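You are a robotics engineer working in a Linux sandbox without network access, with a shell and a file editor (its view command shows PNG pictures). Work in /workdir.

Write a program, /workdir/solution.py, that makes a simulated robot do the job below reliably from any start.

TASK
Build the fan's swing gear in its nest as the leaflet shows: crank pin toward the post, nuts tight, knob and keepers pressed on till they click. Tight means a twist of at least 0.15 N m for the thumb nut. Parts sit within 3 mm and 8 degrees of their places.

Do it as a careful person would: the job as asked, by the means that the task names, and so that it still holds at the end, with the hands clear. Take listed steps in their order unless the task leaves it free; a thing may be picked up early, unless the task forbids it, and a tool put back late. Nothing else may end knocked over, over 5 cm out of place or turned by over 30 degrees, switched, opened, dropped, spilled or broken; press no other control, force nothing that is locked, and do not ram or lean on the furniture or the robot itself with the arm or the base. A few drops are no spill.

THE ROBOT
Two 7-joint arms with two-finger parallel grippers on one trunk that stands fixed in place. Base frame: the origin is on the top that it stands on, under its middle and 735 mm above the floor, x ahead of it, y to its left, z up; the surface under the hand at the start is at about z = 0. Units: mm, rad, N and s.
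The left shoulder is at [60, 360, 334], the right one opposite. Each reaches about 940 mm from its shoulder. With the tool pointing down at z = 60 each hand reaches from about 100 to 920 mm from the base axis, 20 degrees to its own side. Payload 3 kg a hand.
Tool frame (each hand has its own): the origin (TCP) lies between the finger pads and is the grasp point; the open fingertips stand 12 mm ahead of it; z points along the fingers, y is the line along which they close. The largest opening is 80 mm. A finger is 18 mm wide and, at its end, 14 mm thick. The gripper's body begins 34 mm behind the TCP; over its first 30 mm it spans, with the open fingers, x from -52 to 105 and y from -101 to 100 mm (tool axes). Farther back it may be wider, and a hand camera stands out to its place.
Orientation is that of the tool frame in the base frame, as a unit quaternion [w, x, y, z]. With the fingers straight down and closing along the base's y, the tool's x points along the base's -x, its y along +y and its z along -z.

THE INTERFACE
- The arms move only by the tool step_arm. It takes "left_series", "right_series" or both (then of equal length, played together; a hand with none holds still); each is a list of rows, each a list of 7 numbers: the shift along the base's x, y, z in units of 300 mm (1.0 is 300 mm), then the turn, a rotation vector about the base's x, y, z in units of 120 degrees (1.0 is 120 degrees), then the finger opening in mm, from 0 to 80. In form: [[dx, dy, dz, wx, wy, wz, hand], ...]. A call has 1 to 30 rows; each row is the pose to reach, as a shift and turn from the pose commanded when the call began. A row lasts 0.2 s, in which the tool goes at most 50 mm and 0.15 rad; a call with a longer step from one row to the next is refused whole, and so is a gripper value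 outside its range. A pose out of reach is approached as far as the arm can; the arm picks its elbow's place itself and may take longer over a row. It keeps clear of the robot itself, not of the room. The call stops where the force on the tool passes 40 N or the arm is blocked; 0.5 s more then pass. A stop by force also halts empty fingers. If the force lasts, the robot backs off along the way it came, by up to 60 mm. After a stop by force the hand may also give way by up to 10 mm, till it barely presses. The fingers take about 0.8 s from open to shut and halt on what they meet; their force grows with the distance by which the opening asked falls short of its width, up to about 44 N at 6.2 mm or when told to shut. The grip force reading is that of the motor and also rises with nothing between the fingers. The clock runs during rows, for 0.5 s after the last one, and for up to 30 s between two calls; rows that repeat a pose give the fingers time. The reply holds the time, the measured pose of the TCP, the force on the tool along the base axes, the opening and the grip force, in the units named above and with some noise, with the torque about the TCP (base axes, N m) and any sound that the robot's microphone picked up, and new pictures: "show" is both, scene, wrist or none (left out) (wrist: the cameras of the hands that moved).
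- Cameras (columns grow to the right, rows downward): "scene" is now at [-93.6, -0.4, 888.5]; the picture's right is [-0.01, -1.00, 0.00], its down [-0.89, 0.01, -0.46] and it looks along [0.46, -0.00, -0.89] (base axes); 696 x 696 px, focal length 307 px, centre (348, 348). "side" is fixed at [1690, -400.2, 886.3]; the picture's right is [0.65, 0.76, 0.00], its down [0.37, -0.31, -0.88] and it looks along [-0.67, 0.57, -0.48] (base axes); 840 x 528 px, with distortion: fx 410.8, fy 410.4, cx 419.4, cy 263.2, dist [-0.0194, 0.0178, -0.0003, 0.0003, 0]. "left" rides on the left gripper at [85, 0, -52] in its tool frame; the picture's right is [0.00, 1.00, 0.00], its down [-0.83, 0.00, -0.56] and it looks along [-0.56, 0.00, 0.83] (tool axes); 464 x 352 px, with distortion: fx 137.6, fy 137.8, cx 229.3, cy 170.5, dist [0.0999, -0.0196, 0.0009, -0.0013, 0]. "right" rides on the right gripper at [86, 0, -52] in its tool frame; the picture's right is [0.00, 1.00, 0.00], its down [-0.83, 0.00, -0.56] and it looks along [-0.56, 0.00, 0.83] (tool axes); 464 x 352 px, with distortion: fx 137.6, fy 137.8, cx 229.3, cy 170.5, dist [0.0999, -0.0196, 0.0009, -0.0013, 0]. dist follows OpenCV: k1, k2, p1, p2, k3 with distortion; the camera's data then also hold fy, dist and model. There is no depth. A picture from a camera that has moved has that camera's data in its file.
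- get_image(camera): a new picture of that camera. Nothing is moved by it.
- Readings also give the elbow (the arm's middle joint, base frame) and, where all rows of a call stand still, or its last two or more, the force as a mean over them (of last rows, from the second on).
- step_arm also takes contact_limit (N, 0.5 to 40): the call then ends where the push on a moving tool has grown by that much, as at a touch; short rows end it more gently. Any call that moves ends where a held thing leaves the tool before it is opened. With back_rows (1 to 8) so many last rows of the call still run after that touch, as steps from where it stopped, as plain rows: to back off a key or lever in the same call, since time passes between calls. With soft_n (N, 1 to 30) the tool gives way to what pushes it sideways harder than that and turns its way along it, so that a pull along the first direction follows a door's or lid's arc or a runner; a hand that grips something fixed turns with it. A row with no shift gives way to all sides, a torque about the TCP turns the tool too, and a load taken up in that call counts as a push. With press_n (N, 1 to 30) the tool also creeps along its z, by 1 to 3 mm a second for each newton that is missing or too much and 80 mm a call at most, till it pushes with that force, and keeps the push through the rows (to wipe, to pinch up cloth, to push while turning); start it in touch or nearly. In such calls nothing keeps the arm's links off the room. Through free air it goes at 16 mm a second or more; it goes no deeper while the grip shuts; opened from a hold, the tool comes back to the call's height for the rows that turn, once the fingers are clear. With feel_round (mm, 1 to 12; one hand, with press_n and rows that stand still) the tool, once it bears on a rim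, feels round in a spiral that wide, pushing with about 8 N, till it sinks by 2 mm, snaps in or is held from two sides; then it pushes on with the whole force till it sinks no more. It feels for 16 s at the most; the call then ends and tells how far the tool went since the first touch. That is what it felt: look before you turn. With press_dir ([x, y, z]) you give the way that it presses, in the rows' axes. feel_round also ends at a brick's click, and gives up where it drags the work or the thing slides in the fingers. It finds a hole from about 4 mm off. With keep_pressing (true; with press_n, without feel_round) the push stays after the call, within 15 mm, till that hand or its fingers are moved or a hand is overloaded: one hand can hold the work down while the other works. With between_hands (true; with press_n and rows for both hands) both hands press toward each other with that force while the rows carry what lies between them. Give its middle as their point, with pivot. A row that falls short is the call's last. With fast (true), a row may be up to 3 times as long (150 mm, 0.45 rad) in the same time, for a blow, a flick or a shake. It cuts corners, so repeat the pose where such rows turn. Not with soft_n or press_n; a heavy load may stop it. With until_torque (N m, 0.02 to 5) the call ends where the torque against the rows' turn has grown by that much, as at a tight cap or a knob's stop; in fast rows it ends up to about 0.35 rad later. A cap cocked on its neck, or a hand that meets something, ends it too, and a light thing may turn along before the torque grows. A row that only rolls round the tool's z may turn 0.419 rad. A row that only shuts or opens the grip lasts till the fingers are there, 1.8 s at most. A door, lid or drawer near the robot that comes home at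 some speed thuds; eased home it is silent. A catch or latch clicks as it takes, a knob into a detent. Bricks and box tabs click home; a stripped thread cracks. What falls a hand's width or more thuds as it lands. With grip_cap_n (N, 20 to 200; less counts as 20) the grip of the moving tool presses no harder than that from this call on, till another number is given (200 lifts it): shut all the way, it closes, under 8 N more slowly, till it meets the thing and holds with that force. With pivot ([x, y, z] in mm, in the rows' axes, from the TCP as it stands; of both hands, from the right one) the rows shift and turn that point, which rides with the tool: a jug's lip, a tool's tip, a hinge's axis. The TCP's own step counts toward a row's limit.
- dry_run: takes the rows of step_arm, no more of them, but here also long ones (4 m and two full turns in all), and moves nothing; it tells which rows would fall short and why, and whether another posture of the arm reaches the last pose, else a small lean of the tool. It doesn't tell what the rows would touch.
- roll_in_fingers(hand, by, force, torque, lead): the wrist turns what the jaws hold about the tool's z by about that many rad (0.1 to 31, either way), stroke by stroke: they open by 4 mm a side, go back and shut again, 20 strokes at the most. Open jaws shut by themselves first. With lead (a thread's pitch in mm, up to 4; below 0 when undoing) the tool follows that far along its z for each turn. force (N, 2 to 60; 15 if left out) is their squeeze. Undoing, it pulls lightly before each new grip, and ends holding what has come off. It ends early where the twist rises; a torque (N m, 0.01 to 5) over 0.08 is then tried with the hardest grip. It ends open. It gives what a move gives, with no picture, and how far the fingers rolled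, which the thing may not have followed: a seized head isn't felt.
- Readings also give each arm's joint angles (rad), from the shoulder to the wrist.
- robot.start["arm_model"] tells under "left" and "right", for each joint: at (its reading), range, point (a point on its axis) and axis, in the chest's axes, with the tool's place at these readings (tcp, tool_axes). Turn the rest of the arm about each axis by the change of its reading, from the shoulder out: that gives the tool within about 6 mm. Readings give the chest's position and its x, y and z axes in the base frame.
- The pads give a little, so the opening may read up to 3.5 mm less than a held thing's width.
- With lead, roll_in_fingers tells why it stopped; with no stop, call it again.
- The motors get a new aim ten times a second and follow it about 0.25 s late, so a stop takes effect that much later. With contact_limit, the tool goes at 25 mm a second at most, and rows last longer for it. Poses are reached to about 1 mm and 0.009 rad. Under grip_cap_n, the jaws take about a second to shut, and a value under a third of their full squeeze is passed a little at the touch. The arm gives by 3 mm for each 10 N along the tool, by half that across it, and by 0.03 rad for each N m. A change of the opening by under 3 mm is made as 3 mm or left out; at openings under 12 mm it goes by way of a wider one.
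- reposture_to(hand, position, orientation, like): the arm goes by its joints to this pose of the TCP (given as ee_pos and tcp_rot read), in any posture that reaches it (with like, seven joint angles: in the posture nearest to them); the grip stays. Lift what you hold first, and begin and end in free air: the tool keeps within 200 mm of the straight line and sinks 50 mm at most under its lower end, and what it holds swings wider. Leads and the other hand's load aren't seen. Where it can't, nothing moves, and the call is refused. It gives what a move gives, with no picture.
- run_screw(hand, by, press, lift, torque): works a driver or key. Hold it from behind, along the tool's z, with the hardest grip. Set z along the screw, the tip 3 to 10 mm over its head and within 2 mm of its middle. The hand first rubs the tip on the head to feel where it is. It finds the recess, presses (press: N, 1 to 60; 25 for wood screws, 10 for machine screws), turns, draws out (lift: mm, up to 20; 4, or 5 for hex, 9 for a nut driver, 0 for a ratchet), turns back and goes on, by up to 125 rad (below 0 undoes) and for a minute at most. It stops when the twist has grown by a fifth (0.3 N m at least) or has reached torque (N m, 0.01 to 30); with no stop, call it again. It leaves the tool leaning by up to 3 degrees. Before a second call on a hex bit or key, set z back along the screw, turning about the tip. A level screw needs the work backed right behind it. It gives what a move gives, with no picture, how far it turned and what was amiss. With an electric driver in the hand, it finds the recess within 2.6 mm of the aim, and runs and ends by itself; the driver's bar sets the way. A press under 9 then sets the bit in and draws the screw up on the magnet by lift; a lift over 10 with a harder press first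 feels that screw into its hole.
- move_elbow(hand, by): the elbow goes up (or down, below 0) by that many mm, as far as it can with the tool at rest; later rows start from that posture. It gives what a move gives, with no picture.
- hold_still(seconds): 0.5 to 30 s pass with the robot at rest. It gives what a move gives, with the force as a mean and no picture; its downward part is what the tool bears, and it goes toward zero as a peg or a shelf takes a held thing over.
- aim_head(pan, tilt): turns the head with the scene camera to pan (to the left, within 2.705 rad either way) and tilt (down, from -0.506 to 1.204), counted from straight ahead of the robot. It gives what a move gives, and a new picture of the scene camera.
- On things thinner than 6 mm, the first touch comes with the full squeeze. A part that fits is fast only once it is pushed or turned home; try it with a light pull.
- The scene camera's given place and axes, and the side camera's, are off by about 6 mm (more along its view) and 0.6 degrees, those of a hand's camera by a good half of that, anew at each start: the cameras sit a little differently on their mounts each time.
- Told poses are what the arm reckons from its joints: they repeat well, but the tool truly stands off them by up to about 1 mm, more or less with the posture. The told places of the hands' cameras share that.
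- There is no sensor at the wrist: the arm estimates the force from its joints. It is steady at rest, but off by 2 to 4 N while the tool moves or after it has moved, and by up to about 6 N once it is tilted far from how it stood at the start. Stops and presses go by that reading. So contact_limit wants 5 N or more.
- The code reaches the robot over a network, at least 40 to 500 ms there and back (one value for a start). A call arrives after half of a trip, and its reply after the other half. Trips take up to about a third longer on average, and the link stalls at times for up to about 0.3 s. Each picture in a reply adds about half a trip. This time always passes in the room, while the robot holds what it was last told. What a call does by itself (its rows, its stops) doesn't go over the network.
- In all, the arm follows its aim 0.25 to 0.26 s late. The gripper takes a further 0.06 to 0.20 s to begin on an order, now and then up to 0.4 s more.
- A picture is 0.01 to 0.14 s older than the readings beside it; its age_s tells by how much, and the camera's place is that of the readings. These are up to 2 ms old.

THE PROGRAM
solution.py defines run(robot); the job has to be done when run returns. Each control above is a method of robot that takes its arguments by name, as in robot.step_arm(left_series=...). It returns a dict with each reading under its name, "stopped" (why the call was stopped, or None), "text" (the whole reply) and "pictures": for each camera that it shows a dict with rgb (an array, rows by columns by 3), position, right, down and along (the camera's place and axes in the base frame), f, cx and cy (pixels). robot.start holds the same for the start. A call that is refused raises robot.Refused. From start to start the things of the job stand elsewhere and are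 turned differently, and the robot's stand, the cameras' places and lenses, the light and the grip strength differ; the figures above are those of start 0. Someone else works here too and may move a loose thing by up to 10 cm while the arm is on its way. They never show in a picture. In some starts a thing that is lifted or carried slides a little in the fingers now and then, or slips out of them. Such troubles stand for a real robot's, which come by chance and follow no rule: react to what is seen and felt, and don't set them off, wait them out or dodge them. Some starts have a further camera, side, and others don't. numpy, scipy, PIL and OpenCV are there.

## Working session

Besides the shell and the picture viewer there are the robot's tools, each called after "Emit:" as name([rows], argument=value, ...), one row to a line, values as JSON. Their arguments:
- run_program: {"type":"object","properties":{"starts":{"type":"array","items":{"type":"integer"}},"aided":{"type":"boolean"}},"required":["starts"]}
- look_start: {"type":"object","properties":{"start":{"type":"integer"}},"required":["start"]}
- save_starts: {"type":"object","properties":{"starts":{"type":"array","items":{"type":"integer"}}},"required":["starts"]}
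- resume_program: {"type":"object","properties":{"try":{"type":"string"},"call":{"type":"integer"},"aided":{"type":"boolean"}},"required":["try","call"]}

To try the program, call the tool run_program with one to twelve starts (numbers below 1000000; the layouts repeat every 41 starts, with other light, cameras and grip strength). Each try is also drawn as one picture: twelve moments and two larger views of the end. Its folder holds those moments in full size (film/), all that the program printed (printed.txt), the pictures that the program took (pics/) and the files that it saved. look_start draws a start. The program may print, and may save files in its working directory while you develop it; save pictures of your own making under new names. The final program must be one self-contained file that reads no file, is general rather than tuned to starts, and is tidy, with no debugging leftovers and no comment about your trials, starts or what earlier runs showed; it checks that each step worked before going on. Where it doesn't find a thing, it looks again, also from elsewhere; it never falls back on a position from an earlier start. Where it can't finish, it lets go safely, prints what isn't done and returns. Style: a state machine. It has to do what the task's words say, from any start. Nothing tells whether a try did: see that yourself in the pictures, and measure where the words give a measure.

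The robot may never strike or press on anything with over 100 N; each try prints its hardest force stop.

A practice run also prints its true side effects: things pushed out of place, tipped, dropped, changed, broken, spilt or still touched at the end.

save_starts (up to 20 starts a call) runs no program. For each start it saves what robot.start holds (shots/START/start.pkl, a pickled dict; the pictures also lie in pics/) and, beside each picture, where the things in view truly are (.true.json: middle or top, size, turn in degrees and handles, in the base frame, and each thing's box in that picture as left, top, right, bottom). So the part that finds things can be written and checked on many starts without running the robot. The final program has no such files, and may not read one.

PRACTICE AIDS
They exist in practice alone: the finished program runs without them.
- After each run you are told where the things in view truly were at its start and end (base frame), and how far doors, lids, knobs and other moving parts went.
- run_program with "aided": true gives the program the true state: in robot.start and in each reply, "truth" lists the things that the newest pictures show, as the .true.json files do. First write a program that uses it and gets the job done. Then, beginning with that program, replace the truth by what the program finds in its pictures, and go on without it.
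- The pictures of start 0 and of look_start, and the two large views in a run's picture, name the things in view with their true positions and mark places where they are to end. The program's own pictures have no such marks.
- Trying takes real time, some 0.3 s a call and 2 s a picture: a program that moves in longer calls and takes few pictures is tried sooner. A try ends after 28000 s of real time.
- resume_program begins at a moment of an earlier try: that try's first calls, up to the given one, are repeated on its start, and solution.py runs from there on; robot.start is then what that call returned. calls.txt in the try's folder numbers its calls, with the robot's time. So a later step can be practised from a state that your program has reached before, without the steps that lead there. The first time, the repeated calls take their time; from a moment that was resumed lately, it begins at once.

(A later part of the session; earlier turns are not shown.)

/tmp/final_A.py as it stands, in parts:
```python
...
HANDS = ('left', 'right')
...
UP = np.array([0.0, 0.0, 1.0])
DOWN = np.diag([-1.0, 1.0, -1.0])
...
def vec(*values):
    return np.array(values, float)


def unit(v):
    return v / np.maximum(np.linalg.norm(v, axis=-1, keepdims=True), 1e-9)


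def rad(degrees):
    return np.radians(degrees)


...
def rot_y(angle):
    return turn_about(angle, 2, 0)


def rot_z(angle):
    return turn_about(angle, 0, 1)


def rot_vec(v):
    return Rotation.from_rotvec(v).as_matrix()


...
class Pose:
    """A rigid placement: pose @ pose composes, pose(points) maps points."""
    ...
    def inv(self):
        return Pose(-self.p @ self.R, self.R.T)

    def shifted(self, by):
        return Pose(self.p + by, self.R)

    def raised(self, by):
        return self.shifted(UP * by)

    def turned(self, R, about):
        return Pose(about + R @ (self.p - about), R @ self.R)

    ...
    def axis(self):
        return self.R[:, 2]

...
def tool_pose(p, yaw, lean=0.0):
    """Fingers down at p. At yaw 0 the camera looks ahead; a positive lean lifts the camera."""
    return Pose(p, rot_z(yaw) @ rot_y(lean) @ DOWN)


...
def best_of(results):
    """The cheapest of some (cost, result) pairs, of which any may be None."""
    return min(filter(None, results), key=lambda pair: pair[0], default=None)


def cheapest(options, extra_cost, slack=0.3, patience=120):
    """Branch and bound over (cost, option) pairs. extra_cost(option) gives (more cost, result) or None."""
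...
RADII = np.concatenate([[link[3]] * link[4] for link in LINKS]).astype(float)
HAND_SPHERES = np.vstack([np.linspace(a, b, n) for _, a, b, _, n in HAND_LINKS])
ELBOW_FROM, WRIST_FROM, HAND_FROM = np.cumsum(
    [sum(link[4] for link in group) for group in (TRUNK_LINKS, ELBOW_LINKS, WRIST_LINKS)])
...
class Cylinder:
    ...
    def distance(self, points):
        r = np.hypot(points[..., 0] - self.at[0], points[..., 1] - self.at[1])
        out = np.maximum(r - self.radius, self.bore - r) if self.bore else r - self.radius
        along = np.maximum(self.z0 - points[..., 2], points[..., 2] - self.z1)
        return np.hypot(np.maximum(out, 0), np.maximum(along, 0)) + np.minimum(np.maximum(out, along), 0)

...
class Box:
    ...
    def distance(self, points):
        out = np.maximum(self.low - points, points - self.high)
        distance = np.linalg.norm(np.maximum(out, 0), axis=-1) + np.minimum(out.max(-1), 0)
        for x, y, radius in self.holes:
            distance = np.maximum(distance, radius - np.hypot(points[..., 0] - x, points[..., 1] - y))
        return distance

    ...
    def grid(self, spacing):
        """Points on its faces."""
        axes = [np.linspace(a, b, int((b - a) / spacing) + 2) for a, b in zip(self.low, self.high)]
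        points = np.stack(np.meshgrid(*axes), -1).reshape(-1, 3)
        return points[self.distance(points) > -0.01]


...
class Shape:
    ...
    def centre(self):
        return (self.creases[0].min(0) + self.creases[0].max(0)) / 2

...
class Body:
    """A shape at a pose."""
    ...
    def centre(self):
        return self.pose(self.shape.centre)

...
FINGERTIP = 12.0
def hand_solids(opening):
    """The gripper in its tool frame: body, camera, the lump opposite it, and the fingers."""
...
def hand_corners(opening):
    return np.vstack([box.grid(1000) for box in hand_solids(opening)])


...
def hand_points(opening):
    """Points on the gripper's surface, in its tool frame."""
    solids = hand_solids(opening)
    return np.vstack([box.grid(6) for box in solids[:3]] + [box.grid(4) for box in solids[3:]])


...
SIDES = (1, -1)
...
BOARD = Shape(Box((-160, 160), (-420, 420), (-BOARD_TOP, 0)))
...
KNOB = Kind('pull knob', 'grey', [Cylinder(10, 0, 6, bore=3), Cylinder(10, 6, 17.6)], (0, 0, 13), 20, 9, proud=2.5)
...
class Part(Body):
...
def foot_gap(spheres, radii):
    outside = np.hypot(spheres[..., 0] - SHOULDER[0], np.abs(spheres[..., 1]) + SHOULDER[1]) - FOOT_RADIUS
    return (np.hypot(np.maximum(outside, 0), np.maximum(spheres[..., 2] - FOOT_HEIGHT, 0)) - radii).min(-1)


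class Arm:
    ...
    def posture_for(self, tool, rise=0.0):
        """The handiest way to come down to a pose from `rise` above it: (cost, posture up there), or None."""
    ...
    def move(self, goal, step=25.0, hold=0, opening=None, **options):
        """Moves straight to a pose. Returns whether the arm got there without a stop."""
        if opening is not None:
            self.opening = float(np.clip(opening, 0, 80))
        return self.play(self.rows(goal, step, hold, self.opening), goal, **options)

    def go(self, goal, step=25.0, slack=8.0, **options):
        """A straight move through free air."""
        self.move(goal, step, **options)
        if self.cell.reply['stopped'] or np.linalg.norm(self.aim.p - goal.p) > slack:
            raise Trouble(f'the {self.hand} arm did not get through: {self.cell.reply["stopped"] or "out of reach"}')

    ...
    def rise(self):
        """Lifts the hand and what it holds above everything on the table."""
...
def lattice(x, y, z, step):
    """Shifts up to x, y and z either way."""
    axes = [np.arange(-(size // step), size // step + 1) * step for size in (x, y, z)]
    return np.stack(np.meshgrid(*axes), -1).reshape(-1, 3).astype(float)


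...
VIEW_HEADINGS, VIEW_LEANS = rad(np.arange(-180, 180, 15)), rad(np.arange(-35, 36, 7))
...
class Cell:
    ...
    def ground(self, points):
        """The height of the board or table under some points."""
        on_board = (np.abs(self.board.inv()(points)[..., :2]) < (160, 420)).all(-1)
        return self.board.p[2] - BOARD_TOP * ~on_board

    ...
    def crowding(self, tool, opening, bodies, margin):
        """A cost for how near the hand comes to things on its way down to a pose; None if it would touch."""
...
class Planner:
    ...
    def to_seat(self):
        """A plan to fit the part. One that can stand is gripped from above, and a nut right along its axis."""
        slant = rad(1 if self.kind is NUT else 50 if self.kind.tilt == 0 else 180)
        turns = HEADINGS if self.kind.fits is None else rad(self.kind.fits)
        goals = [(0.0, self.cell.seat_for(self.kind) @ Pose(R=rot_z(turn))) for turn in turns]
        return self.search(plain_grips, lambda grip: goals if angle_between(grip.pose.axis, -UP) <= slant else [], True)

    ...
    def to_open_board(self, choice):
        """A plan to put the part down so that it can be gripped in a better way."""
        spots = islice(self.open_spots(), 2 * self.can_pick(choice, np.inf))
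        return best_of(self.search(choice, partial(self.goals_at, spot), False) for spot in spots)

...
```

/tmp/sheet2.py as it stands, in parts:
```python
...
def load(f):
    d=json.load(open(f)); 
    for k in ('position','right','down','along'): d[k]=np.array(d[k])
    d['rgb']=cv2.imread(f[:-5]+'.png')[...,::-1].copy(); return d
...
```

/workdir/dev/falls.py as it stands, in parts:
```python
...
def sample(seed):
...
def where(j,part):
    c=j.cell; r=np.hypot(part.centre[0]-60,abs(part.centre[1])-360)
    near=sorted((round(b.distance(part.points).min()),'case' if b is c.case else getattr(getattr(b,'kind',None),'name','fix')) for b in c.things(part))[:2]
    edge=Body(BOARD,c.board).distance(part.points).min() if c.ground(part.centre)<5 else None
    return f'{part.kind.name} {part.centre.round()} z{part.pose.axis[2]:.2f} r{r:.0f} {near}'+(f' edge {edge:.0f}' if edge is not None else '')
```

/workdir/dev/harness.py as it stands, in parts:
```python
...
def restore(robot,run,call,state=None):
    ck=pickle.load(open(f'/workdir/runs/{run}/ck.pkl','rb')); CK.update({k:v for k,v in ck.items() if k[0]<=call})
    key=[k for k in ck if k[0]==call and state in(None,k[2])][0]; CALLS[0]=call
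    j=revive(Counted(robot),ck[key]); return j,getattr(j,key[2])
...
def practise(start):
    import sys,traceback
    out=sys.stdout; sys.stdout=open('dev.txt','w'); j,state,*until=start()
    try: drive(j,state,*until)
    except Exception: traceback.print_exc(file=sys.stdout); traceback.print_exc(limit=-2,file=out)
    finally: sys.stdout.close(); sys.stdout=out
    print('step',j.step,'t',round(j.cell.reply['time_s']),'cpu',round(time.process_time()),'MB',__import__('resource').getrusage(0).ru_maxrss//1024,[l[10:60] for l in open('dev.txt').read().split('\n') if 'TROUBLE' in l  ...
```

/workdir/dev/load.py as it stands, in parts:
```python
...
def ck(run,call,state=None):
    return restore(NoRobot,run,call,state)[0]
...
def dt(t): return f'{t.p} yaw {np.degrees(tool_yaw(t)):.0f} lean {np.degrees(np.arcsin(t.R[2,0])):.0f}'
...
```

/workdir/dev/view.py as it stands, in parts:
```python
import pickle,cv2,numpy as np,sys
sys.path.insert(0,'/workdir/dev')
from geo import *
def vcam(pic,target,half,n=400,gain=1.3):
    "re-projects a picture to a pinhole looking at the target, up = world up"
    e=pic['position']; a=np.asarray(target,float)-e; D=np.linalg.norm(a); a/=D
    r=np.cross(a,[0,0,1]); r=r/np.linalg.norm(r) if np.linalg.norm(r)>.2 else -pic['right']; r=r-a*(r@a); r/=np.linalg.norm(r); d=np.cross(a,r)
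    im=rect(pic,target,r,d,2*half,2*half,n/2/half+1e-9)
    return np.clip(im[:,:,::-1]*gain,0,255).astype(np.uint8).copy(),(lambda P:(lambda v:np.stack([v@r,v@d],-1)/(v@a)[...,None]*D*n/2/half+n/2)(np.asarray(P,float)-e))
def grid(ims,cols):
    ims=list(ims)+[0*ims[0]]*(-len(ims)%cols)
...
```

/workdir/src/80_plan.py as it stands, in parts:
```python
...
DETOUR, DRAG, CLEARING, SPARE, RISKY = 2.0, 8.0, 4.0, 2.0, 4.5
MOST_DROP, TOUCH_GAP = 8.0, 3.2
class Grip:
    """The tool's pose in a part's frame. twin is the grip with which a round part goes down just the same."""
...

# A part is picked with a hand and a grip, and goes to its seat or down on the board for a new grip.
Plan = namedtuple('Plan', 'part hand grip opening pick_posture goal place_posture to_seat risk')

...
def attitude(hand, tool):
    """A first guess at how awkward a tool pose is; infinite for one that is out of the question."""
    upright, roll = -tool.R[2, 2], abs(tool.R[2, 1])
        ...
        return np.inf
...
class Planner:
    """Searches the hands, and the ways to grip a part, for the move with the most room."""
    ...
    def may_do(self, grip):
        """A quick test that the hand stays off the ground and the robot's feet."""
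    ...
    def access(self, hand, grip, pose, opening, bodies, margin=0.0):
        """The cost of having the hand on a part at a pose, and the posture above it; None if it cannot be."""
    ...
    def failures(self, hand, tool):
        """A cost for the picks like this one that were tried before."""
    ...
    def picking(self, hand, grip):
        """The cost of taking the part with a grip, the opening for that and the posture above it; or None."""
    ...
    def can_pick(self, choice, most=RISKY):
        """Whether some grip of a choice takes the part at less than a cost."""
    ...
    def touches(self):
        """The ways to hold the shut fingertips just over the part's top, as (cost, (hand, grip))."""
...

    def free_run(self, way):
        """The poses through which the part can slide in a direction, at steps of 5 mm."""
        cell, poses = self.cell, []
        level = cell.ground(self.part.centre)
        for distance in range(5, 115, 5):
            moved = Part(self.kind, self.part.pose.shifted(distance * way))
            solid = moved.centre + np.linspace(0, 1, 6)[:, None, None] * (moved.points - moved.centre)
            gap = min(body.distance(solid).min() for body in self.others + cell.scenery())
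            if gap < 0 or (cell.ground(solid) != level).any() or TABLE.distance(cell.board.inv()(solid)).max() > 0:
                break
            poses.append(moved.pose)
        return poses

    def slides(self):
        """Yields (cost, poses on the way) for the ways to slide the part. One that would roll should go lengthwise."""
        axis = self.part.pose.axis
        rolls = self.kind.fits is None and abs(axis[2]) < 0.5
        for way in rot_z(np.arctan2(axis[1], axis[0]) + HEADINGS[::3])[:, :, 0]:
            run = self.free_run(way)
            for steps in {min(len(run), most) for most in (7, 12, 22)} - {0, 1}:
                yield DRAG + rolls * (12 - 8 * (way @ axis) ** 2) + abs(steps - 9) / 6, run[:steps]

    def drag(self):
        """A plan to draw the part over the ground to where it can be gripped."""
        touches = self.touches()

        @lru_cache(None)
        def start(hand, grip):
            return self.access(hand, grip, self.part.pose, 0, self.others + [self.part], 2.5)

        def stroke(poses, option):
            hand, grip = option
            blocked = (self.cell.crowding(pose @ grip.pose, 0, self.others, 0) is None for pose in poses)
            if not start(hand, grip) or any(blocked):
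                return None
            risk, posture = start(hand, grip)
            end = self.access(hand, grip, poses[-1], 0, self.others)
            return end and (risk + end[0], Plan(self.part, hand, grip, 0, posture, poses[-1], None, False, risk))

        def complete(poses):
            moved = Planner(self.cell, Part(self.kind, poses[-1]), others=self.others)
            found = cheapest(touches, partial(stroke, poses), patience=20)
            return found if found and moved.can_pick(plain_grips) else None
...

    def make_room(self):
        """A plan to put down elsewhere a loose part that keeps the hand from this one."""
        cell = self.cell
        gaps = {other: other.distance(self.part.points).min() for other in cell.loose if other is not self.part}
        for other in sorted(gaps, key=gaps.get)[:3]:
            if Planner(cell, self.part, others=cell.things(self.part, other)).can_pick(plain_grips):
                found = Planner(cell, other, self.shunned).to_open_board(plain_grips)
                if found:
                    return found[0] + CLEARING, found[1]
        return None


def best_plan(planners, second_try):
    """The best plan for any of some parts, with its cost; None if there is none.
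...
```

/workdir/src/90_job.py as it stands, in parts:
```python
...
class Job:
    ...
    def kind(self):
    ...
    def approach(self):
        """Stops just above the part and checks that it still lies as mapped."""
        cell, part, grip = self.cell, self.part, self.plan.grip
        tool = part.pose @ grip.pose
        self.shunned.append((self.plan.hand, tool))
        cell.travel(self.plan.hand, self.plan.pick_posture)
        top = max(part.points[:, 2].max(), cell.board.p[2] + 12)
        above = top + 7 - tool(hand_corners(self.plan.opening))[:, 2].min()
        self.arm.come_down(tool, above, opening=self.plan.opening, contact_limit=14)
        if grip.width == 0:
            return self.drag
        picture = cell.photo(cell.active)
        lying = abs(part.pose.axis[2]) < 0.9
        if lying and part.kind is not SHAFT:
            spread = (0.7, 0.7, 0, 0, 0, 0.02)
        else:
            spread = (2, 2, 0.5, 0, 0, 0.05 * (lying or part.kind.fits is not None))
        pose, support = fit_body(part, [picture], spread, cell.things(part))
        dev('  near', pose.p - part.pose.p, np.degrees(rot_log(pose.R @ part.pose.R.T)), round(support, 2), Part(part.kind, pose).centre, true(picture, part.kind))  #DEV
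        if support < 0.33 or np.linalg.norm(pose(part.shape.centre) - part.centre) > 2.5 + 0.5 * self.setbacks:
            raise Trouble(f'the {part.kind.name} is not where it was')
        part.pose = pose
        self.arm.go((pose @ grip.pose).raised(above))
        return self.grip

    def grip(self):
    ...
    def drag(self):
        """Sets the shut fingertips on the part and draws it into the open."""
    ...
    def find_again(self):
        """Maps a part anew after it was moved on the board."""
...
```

```bash
cd /workdir; cat > /tmp/k4.py <<'E'
exec(open('/workdir/dev/load.py').read())
j=ck('036_start27',523,'choose'); c=j.cell; part=[p for p in c.loose if p.kind is KNOB][0]
print(part.centre,part.pose.axis,c.board.p)
board=Body(BOARD,c.board); res=[]
foot=vec(60,-360); out=np.r_[unit(part.centre[:2]-foot),0]
for op in (0,40,80):
  H=hand_points(op); HC=hand_corners(op); F=np.vstack([b.grid(1.5) for b in hand_solids(op)[3::3]])
  for yaw,lean,roll in product(range(-180,180,10),range(-45,66,5),(-25,-15,-8,0,8,15,25)):
    R=rot_z(rad(yaw))@rot_y(rad(lean))@rot_vec(vec(rad(roll),0,0))@DOWN
    if -R[2,2]<0.375: continue
    for side in ((1,-1) if op else (0,)):
        tip=R@vec(0,side*(op/2+7),12)
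        t=Pose(part.centre-tip,R)
        # slide outward till the foot gap is -2
        ds=np.arange(-10,40,1.); g=foot_gap(t(HAND_SPHERES)[None]+ds[:,None,None]*out,RADII[HAND_FROM:])
        ok=np.flatnonzero(g>-2)
        if not len(ok) or ds[ok[0]]>22: continue
        t=t.shifted(max(ds[ok[0]],0)*out)
        P=t(HC); t=t.raised((c.ground(P)+1.0-P[:,2]).max())
        t=t.raised(max(0,8-t(F)[:,2].min()))
        # depth of the overlap for a tangential sweep
        L=part.pose.inv()(t(F)); W=t(F)
        reach=part.centre[0]+8.8-W[:,0]; top=20-W[:,2]
        depth=np.minimum(reach,top).max()
        if depth>1.5: res.append((depth,op,yaw,lean,roll,t))
res.sort(key=lambda r:-r[0])
for r in res[:60]:
    t=r[5]; print(np.round(r[:5],1),t.p,[ (h,f and round(f[0],1)) for h in HANDS for f in [c.arms[h].posture_for(t,80)]])
E
time python3 /tmp/k4.py
```

```text
[ 173.31 -321.49   10.14] [ 1.    0.03 -0.  ] [360.34  49.82  12.14]
[  12.   40. -180.  -30.   25.] [ 173.05 -291.95   34.36] [('left', np.float64(12.1)), ('right', None)]
[  12.   40. -170.  -30.   25.] [ 167.92 -292.45   34.36] [('left', None), ('right', None)]
[  12.   40. -170.  -20.   25.] [ 171.79 -291.14   34.8 ] [('left', None), ('right', None)]
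[  12.   40. -160.  -30.   25.] [ 165.8  -292.86   34.36] [('left', None), ('right', None)]
[  12.   40. -160.  -20.   25.] [ 175.35 -289.61   34.8 ] [('left', None), ('right', None)]
[  12.   40. -150.  -30.   25.] [ 169.67 -292.18   34.36] [('left', None), ('right', None)]
[  12.   40. -150.  -20.   25.] [ 179.21 -288.92   34.8 ] [('left', None), ('right', None)]
[  12.   40. -140.  -30.   25.] [ 174.95 -291.95   34.36] [('left', None), ('right', None)]
[  12.   80. -170.    0.   15.] [ 183.83 -267.29   33.57] [('left', None), ('right', np.float64(15.0))]
[ 12.  80.   0.  45. -15.] [ 172.91 -272.99   32.44] [('left', np.float64(1.8)), ('right', np.float64(2.6))]
[ 12.  80.  10.  45. -15.] [ 164.49 -273.8    32.44] [('left', np.float64(16.8)), ('right', np.float64(3.4))]
[ 12.  80.  20.  45. -15.] [ 163.92 -273.48   32.44] [('left', None), ('right', np.float64(14.6))]
[ 12.  80.  30.  45. -15.] [ 168.59 -272.93   32.44] [('left', None), ('right', np.float64(14.3))]
[ 12.  80.  60.  45. -15.] [ 218.34 -328.09   32.44] [('left', None), ('right', np.float64(4.8))]
[12. 40. 20. 45.  0.] [ 183.41 -289.36   22.85] [('left', None), ('right', np.float64(13.7))]
[12. 40. 30. 45.  0.] [ 182.31 -288.72   22.85] [('left', None), ('right', np.float64(14.4))]
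[12. 80. 10. 45.  0.] [ 173.51 -273.73   22.85] [('left', None), ('right', np.float64(12.7))]
[12. 80. 20. 45.  0.] [ 170.89 -272.49   22.85] [('left', None), ('right', np.float64(14.5))]
[12. 80. 30. 45.  0.] [ 171.36 -271.72   22.85] [('left', None), ('right', np.float64(13.8))]
[  12.   40. -170.  -30.    8.] [ 172.38 -292.81   26.89] [('left', None), ('right', None)]
[  12.   40. -170.  -30.   15.] [ 170.51 -292.35   30.16] [('left', None), ('right', None)]
[  12.   40. -170.  -25.    8.] [ 173.66 -292.28   26.86] [('left', None), ('right', None)]
[  12.   40. -170.  -25.   15.] [ 171.11 -292.09   30.28] [('left', None), ('right', None)]
[  12.   40. -170.  -25.   25.] [ 167.96 -292.44   34.68] [('left', None), ('right', None)]
[  12.   40. -160.  -30.    0.] [ 171.61 -293.42   22.89] [('left', None), ('right', None)]
[  12.   40. -160.  -30.    8.] [ 169.31 -292.76   26.89] [('left', None), ('right', None)]
[  12.   40. -160.  -30.   15.] [ 167.39 -292.64   30.16] [('left', None), ('right', None)]
[  12.   40. -160.  -25.    0.] [ 176.42 -291.81   22.68] [('left', None), ('right', None)]
[  12.   40. -160.  -25.    8.] [ 174.4  -291.05   26.86] [('left', None), ('right', None)]
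[  12.   40. -160.  -25.   15.] [ 172.73 -290.83   30.28] [('left', None), ('right', None)]
[  12.   40. -160.  -25.   25.] [ 170.57 -291.24   34.68] [('left', None), ('right', None)]
[  12.   40. -160.  -20.   15.] [ 177.12 -289.34   30.24] [('left', None), ('right', None)]
[  12.   40. -150.  -30.    0.] [ 170.69 -293.18   22.89] [('left', None), ('right', None)]
[  12.   40. -150.  -30.    8.] [ 170.2  -292.29   26.89] [('left', None), ('right', None)]
[  12.   40. -150.  -30.   15.] [ 170.18 -291.85   30.16] [('left', None), ('right', None)]
[  12.   40. -150.  -25.    0.] [ 175.57 -291.71   22.68] [('left', None), ('right', None)]
[  12.   40. -150.  -25.    8.] [ 175.34 -290.67   26.86] [('left', None), ('right', None)]
[  12.   40. -150.  -25.   15.] [ 174.61 -290.42   30.28] [('left', None), ('right', None)]
[  12.   40. -150.  -25.   25.] [ 174.44 -290.55   34.68] [('left', None), ('right', None)]
[  12.   40. -150.  -20.    8.] [ 180.45 -289.07   26.69] [('left', None), ('right', None)]
[  12.   40. -150.  -20.   15.] [ 179.97 -288.67   30.24] [('left', None), ('right', None)]
[  12.   40. -140.  -30.    0.] [ 170.97 -293.41   22.89] [('left', None), ('right', None)]
[  12.   40. -140.  -30.    8.] [ 172.37 -292.29   26.89] [('left', None), ('right', None)]
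[  12.   40. -140.  -30.   15.] [ 173.36 -291.86   30.16] [('left', None), ('right', None)]
[  12.   40. -140.  -25.    0.] [ 175.94 -292.08   22.68] [('left', None), ('right', None)]
[  12.   40. -140.  -25.    8.] [ 176.62 -291.09   26.86] [('left', None), ('right', None)]
[  12.   40. -130.  -30.    0.] [ 172.58 -294.07   22.89] [('left', None), ('right', None)]
[  12.   40. -130.  -30.    8.] [ 174.99 -293.04   26.89] [('left', None), ('right', None)]
[ 12.  40.   0.  40. -25.] [ 173.92 -291.63   33.12] [('left', None), ('right', np.float64(14.2))]
[ 12.  40.   0.  45. -25.] [ 172.93 -291.95   32.21] [('left', np.float64(14.3)), ('right', np.float64(2.9))]
[ 12.  40.  10.  40. -25.] [ 179.21 -288.6    33.12] [('left', None), ('right', np.float64(14.4))]
[ 12.  40.  10.  45. -25.] [ 171.6  -291.18   32.21] [('left', None), ('right', np.float64(14.1))]
[ 12.  40.  10.  45. -15.] [ 176.18 -290.58   28.78] [('left', None), ('right', np.float64(14.0))]
[12. 40. 10. 45. -8.] [ 179.72 -290.59   26.11] [('left', None), ('right', np.float64(13.9))]
[ 12.  40.  20.  45. -25.] [ 177.06 -289.03   32.21] [('left', None), ('right', np.float64(14.0))]
[ 12.  40.  20.  45. -15.] [ 178.7  -288.77   28.78] [('left', None), ('right', np.float64(14.3))]
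[12. 40. 20. 45. -8.] [ 180.36 -288.97   26.11] [('left', None), ('right', np.float64(14.4))]
[ 12.  40.  30.  45. -15.] [ 182.37 -287.51   28.78] [('left', None), ('right', np.float64(13.9))]
[12. 40. 30. 45. -8.] [ 182.08 -287.9    26.11] [('left', None), ('right', np.float64(14.3))]
[  12.   80. -180.  -40.  -25.] [ 183.63 -363.69   39.6 ] [('left', None), ('right', np.float64(18.9))]
real	0m3.602s
user	0m3.712s
sys	0m0.060s
```

```bash
cd /workdir; grep -n 'drag\|DRAG\|TOUCH_GAP\|touches\|drawn into' src/*.py head.txt dev/*.py | cut -c1-170; cat /tmp/e3.py; cat dev/falls.py; sed -n 195,225p src/90_job.py
```

```text
src/80_plan.py:11:DETOUR, DRAG, CLEARING, SPARE, RISKY = 2.0, 8.0, 4.0, 2.0, 4.5
src/80_plan.py:12:MOST_DROP, TOUCH_GAP = 8.0, 3.2
src/80_plan.py:253:    def touches(self):
src/80_plan.py:260:        touches = []
src/80_plan.py:263:            tool = tool.shifted(spot + TOUCH_GAP * UP - tool((-9 * np.sign(lean), 0, FINGERTIP)))
src/80_plan.py:265:            touches.append((cost, (hand, Grip(part.pose.inv() @ tool, 0, 0))))
src/80_plan.py:266:        return touches
src/80_plan.py:288:                yield DRAG + rolls * (12 - 8 * (way @ axis) ** 2) + abs(steps - 9) / 6, run[:steps]
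src/80_plan.py:290:    def drag(self):
src/80_plan.py:292:        touches = self.touches()
src/80_plan.py:309:            found = cheapest(touches, partial(stroke, poses), patience=20)
src/80_plan.py:336:            found = best_of([found, planner.to_open_board(edge_grips), planner.drag(), planner.make_room()])
src/90_job.py:130:            return self.drag
src/90_job.py:202:    def drag(self):
src/90_job.py:205:        arm.move((part.pose @ self.plan.grip.pose).raised(-TOUCH_GAP - 3), 1, hold=1, contact_limit=5)
src/90_job.py:211:        dev('  dragged', arm.aim.p - start.p, self.plan.goal.p - part.pose.p, arm.force)  #DEV
head.txt:8:A part that cannot go straight to its seat is first put down for a new grip, drawn into the open, or freed
exec(open('/workdir/dev/falls.py').read())
def show(c,parts,sh=[]):
    t0=time.time(); f=best_plan([Planner(c,p,sh) for p in parts],bool(sh))
    if f is None: print('    NONE',round(time.time()-t0),flush=True); return
    p=f[1]; t=p.part.pose@p.grip.pose
    print('   ',p.part.kind.name,'cost',round(f[0],1),'risk',round(p.risk,1),'seat' if p.to_seat else 'board' if p.grip.width else 'drag',p.hand,dt(t),'open',p.opening,'->',Part(p.part.kind,p.goal).centre,round(time.time()-t0),'s',flush=True)
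    return p
if __name__=='__main__':
  for a in sys.argv[1:]:
    if a=='97':
        j=ck('032_start97',192,'choose'); part=[p for p in j.cell.loose if p.kind is j.kind][0]
    else: j,part=sample(int(a))
    print(a,where(j,part)); show(j.cell,[part])
# random resting places for fallen parts, from the checkpoints of earlier runs
exec(open('/workdir/dev/load.py').read())
RUNS=[f'032_start{s}' for s in (82,95,99,91,85,83,86,94)]+[f'029_start{s}' for s in (10,46,48,49,52)]
_ck={}
def sample(seed):
    rng=np.random.default_rng(seed); run=RUNS[rng.integers(len(RUNS))]
    if run not in _ck: _ck.clear(); _ck[run]=pickle.load(open(f'/workdir/runs/{run}/ck.pkl','rb'))
    C=_ck[run]; step=int(rng.integers(14)); key=min(k for k in C if k[1]==step and k[2]=='approach')
    j=revive(NoRobot,C[key]); c=j.cell; part=j.part; start=part.centre; kind=part.kind; j.shunned=[]
    for _ in range(2000):
        f=rng.uniform(0,0.85)**2; at=start+f*(j.seat.p-start)+rng.normal(0,25,3)
        part.pose=Pose(R=Rotation.random(random_state=rng.integers(1e9)).as_matrix())
        for _ in range(2):
            part.pose=part.laid_down()
        if kind.height>30 and abs(part.pose.axis[2])>0.95: continue
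        if kind.sides and abs(part.pose.axis[2])<0.9 and rng.random()<0.8: continue
        part.pose=part.pose.shifted((at-part.centre)*(1,1,0))
        if c.by_the_edge(part) or TABLE.distance(c.board.inv()(part.points)).max()>0: continue
        part.pose=part.pose.raised(-c.height_of(part))
        if min(b.distance(part.points).min() for b in c.things(part)+c.scenery())>0.1: break
    if kind.two_ended and part.pose.axis[2]<0: part.pose=part.pose@kind.flip
    j.scout.settled(part); return j,part
def where(j,part):
    c=j.cell; r=np.hypot(part.centre[0]-60,abs(part.centre[1])-360)
    near=sorted((round(b.distance(part.points).min()),'case' if b is c.case else getattr(getattr(b,'kind',None),'name','fix')) for b in c.things(part))[:2]
    edge=Body(BOARD,c.board).distance(part.points).min() if c.ground(part.centre)<5 else None
    return f'{part.kind.name} {part.centre.round()} z{part.pose.axis[2]:.2f} r{r:.0f} {near}'+(f' edge {edge:.0f}' if edge is not None else '')

    def set_down(self):
        """Puts the part on the board, to be picked again in a better way."""
        self.shunned = []
        self.lower_to_board()
        return self.find_again

    def drag(self):
        """Sets the shut fingertips on the part and draws it into the open."""
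        arm, part = self.arm, self.part
        arm.move((part.pose @ self.plan.grip.pose).raised(-TOUCH_GAP - 3), 1, hold=1, contact_limit=5)
        start = arm.aim.raised(-1)
        dev('  touched', arm.tool.p - (part.pose @ self.plan.grip.pose).p, arm.force)  #DEV
        arm.move(start)
        dev('  pressing', arm.tool.p - (part.pose @ self.plan.grip.pose).p, arm.force)  #DEV
        arm.move(start.shifted((self.plan.goal.p - part.pose.p) * (1, 1, 0)), 4, hold=1, contact_limit=16)
        dev('  dragged', arm.aim.p - start.p, self.plan.goal.p - part.pose.p, arm.force)  #DEV
        part.pose = part.pose.shifted(arm.aim.p - start.p)
        arm.rise()
        return self.find_again

    def find_again(self):
        """Maps a part anew after it was moved on the board."""
        kind = self.part.kind
        self.setbacks += 1
        self.lose_track()
        self.scout.inspect(kind, self.last_seen)
        return self.survey

    # -- fitting
```

```bash
cd /workdir; python3 - <<'E'
import re
p='src/80_plan.py'; s=open(p).read()
s=s.replace("DETOUR, DRAG, CLEARING, SPARE, RISKY = 2.0, 8.0, 4.0, 2.0, 4.5\nMOST_DROP, TOUCH_GAP = 8.0, 3.2\n",
"DETOUR, RAKING, CLEARING, SPARE, RISKY = 2.0, 8.0, 4.0, 2.0, 4.5\nMOST_DROP, RAKE_GAP = 8.0, 3.5\n")
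a=s.index("    def touches(self):"); b=s.index("    def free_run(self, way):")
s=s[:a]+'''    def rakes(self, heading):
        """The ways to set one finger of the open hand behind the part for a push, as (cost, (hand, grip))."""
        part, rakes = self.part, []
        way, across, _ = rot_z(heading).T
        extent = (part.points - part.centre) @ way
        sweep = np.linspace(0, np.ptp(extent), 9)[:, None, None] * way + (RAKE_GAP + 1) * way
        for side, lean, roll, aside in product(SIDES, rad(np.arange(-30, 51, 7.5)), rad([0, 8, 15]), range(-8, 9, 4)):
            tool = tool_pose((0, 0, 0), heading - side * np.pi / 2, lean).turned(rot_vec(-roll * across), 0 * UP)
            pad = lattice(9, 0, 9, 1.5) + (0, -40 * side, FINGERTIP - 9)
            ahead = extent.min() - RAKE_GAP - (tool(pad) @ way).max()
            tool = tool.shifted(part.centre + ahead * way + (aside - tool((0, 0, 9)) @ across) * across)
            corners = tool(hand_corners(80))
            tool = tool.raised((self.cell.ground(corners) + 1.5 - corners[:, 2]).max())
            touching = tool(pad)[(part.distance(tool(pad) + sweep) < 0).any(0)]
            grip = Grip(part.pose.inv() @ tool, 80, 0)
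            if len(touching) > 4 and self.may_do(grip):
                cost = 12 / len(touching) + 3 * abs((touching.mean(0) - part.centre) @ across) / self.kind.shape.radius
                rakes += [(cost + attitude(hand, tool) + self.failures(hand, tool), (hand, grip)) for hand in HANDS]
        return rakes

'''+s[b:]
a=s.index("    def slides(self):"); b=s.index("    def make_room(self):")
s=s[:a]+'''    def slides(self):
        """Yields (cost, (heading, poses on the way)) for the ways to slide the part."""
        for heading in np.arctan2(*self.part.pose.axis[1::-1]) + VIEW_HEADINGS:
            run = self.free_run(rot_z(heading)[:, 0])
            for steps in {min(len(run), most) for most in (7, 12, 22)} - {0, 1}:
                yield RAKING + abs(steps - 9) / 6, (heading, run[:steps])

    def rake(self):
        """A plan to push the part over the ground to where it can be gripped."""
        rakes = lru_cache(None)(self.rakes)

        def stroke(poses, option):
            hand, grip = option
            tools = [pose @ grip.pose for pose in (self.part.pose, *poses)]
            gaps = foot_gap(np.array([tool(HAND_SPHERES) for tool in tools]), RADII[HAND_FROM:])
            start = gaps.min() >= min(gaps[0], 0) and self.picking(hand, grip)
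            end = start and self.access(hand, grip, poses[-1], 80, self.others)
            if end and all(self.cell.crowding(tool, 80, self.others, 0) is not None for tool in tools[1:-1]):
                return start[0] + end[0], Plan(self.part, hand, grip, *start[1], poses[-1], None, False, start[0])

        def complete(slide):
            heading, poses = slide
            found = cheapest(rakes(heading), partial(stroke, poses), patience=20)
            moved = Planner(self.cell, Part(self.kind, poses[-1]), others=self.others)
            return found if found and moved.can_pick(plain_grips) else None

        return cheapest(self.slides(), complete, patience=12)

'''+s[b:]
s=s.replace("planner.drag()","planner.rake()")
s=s.replace("# A part is picked with a hand and a grip, and goes to its seat or down on the board for a new grip.",
"# A part is picked with a hand and a grip, and goes to its seat or down on the board for a new grip.\n# Without a place_posture it is not picked up, but raked to its goal.")
open(p,'w').write(s)
p='src/90_job.py'; s=open(p).read()
s=s.replace("        if grip.width == 0:\n            return self.drag\n","")
s=s.replace("        self.arm.go((pose @ grip.pose).raised(above))\n        return self.grip\n","        self.arm.go((pose @ grip.pose).raised(above))\n        return self.rake if self.plan.place_posture is None else self.grip\n")
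a=s.index("    def drag(self):"); b=s.index("    def find_again(self):")
s=s[:a]+'''    def rake(self):
        """Sets one finger down behind the part and pushes it into the open."""
        arm, part = self.arm, self.part
        stroke = (self.plan.goal.p - part.pose.p) * (1, 1, 0)
        arm.move(part.pose @ self.plan.grip.pose, 3, hold=1, contact_limit=8)
        start = arm.aim
        dev('  behind', arm.tool.p - (part.pose @ self.plan.grip.pose).p, arm.force)  #DEV
        arm.move(start.shifted(stroke + RAKE_GAP * unit(stroke)), 3, hold=3, contact_limit=12)
        dev('  raked', arm.aim.p - start.p, stroke, arm.force)  #DEV
        arm.move(arm.aim.shifted(-RAKE_GAP * unit(stroke)))
        part.pose = part.pose.shifted(arm.aim.p - start.p)
        arm.rise()
        return self.find_again

'''+s[b:]
open(p,'w').write(s)
E
sed -i 's/drawn into the open/raked into the open/' head.txt
cat > /tmp/e3.py <<'E'
exec(open('/workdir/dev/falls.py').read())
def desc(f):
    if f is None: return 'NONE'
    p=f[1]; t=p.part.pose@p.grip.pose
    return ' '.join(map(str,(p.part.kind.name,'cost',round(f[0],1),'risk',round(p.risk,1),'seat' if p.to_seat else 'board' if p.place_posture is not None else 'RAKE',p.hand,dt(t),'roll',round(np.degrees(np.arcsin(t.R[2,1]))),'open',p.opening,'->',Part(p.part.kind,p.goal).centre)))
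def show(c,parts,sh=[]):
    t0=time.time(); f=best_plan([Planner(c,p,sh) for p in parts],bool(sh))
    print('   ',desc(f),round(time.time()-t0),'s',flush=True)
    return f and f[1]
def case(a):
    if a in('97','27'):
        j=ck('032_start97',192,'choose') if a=='97' else ck('036_start27',523,'choose'); return j,[p for p in j.cell.loose if p.kind is j.kind][0]
    return sample(int(a))
if __name__=='__main__':
  for a in sys.argv[1:]:
    j,part=case(a); print(a,where(j,part)); show(j.cell,[part])
E
python3 /tmp/e3.py 27 97
```

```text
27 pull knob [ 173. -321.   10.] z-0.00 r120 [(200, 'fix'), (203, 'fix')] edge 18
    pull knob cost 13.0 risk 1.6 RAKE left [ 185.04 -294.64   18.47] yaw -178 lean -30 roll 0 open 80 -> [ 171.58 -261.52   10.14] 17 s
97 idler axle [317. 180.  15.] z0.00 r314 [(11, 'crank gear'), (25, 'fix')]
    crank gear cost 8.3 risk 0.3 board right [326.09 154.83  60.97] yaw 40 lean 22 roll 0 open 33 -> [440.76 200.73  38.68] 81 s
```

```bash
cd /workdir; cat > /tmp/e8.py <<'E'
exec(open('/tmp/e3.py').read().split("if __name__")[0])
for a in range(int(sys.argv[1]),int(sys.argv[2])):
    j,part=sample(a); P=Planner(j.cell,part)
    if P.can_pick(plain_grips): continue
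    print(a,where(j,part),flush=True)
    for n,f in (('plain',lambda:best_of([P.to_seat(),P.to_open_board(plain_grips)])),('edge',lambda:P.to_open_board(edge_grips)),('rake',P.rake),('room',P.make_room)):
        t0=time.time(); print('    ',n,desc(f()),round(time.time()-t0),'s',flush=True)
E
(OMP_NUM_THREADS=1 python3 /tmp/e8.py 0 250 > /tmp/e8a.txt 2>&1 &) ; cat <<'E' | ./mk.sh
def run(robot):
    def start():
        j,state=restore(robot,'036_start27',523,'choose'); return j,state,lambda j,n: j.step>11
    practise(start)
E
```

```text
(no output)
```

Emit:
resume_program(try="036_start27", call=523, aided=false)

```text
start 27: the program ran to its end; ended at 1512 s after 108 calls; force stops 0; side effects: none; picture: runs/039_start27/film.png
truly, at the start (base frame, mm): worm shaft middle [294.0, 220.0, 26.0], turned -90.0 degrees; idler gear middle [378.0, 452.0, 23.0], turned 21.0 degrees; crank gear middle [451.0, 379.0, 44.0], turned 133.0 degrees; worm gear middle [391.0, 233.0, 20.0], turned 14.0 degrees; gear case lid middle [379.0, -376.0, 22.0], turned -14.0 degrees; swing link middle [335.0, -150.0, 23.0], turned -90.0 degrees; link keeper middle [431.0, -260.0, 18.0], turned -35.0 degrees; swing gear leaflet middle [634.0, 63.0, 133.0], turned -89.0 degrees; gear case middle [360.0, 32.0, 45.0], turned -90.0 degrees; swing gear board middle [360.0, 50.0, 14.0], turned -90.0 degrees
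truly, at the end (base frame, mm): worm shaft middle [355.0, 101.0, 33.0], turned -91.0 degrees; clutch spindle middle [361.0, 81.0, 47.0], turned -59.0 degrees; idler gear middle [360.0, 56.0, 35.0], turned 21.0 degrees; crank gear middle [360.0, 25.0, 47.0], turned -90.0 degrees; gear case lid middle [361.0, 55.0, 49.0], turned -91.0 degrees; swing link middle [360.0, -10.0, 67.0], turned -90.0 degrees; thumb nut middle [401.0, 49.0, 66.0], turned -54.0 degrees; thumb nut middle [319.0, 50.0, 66.0], turned 122.0 degrees; pull knob middle [361.0, 81.0, 79.0], turned -72.0 degrees; link keeper middle [401.0, -257.0, 18.0], turned 175.0 degrees; link keeper middle [431.0, -260.0, 18.0], turned -35.0 degrees; gear case middle [360.0, 32.0, 45.0], turned -91.0 degrees; swing gear board middle [360.0, 50.0, 14.0], turned -90.0 degrees; swing gear leaflet middle [634.0, 63.0, 133.0], turned -89.0 degrees; speed switch board middle [173.0, 107.0, -154.0], turned -90.0 degrees
step 12 t 1512 cpu 55 MB 209 []
```

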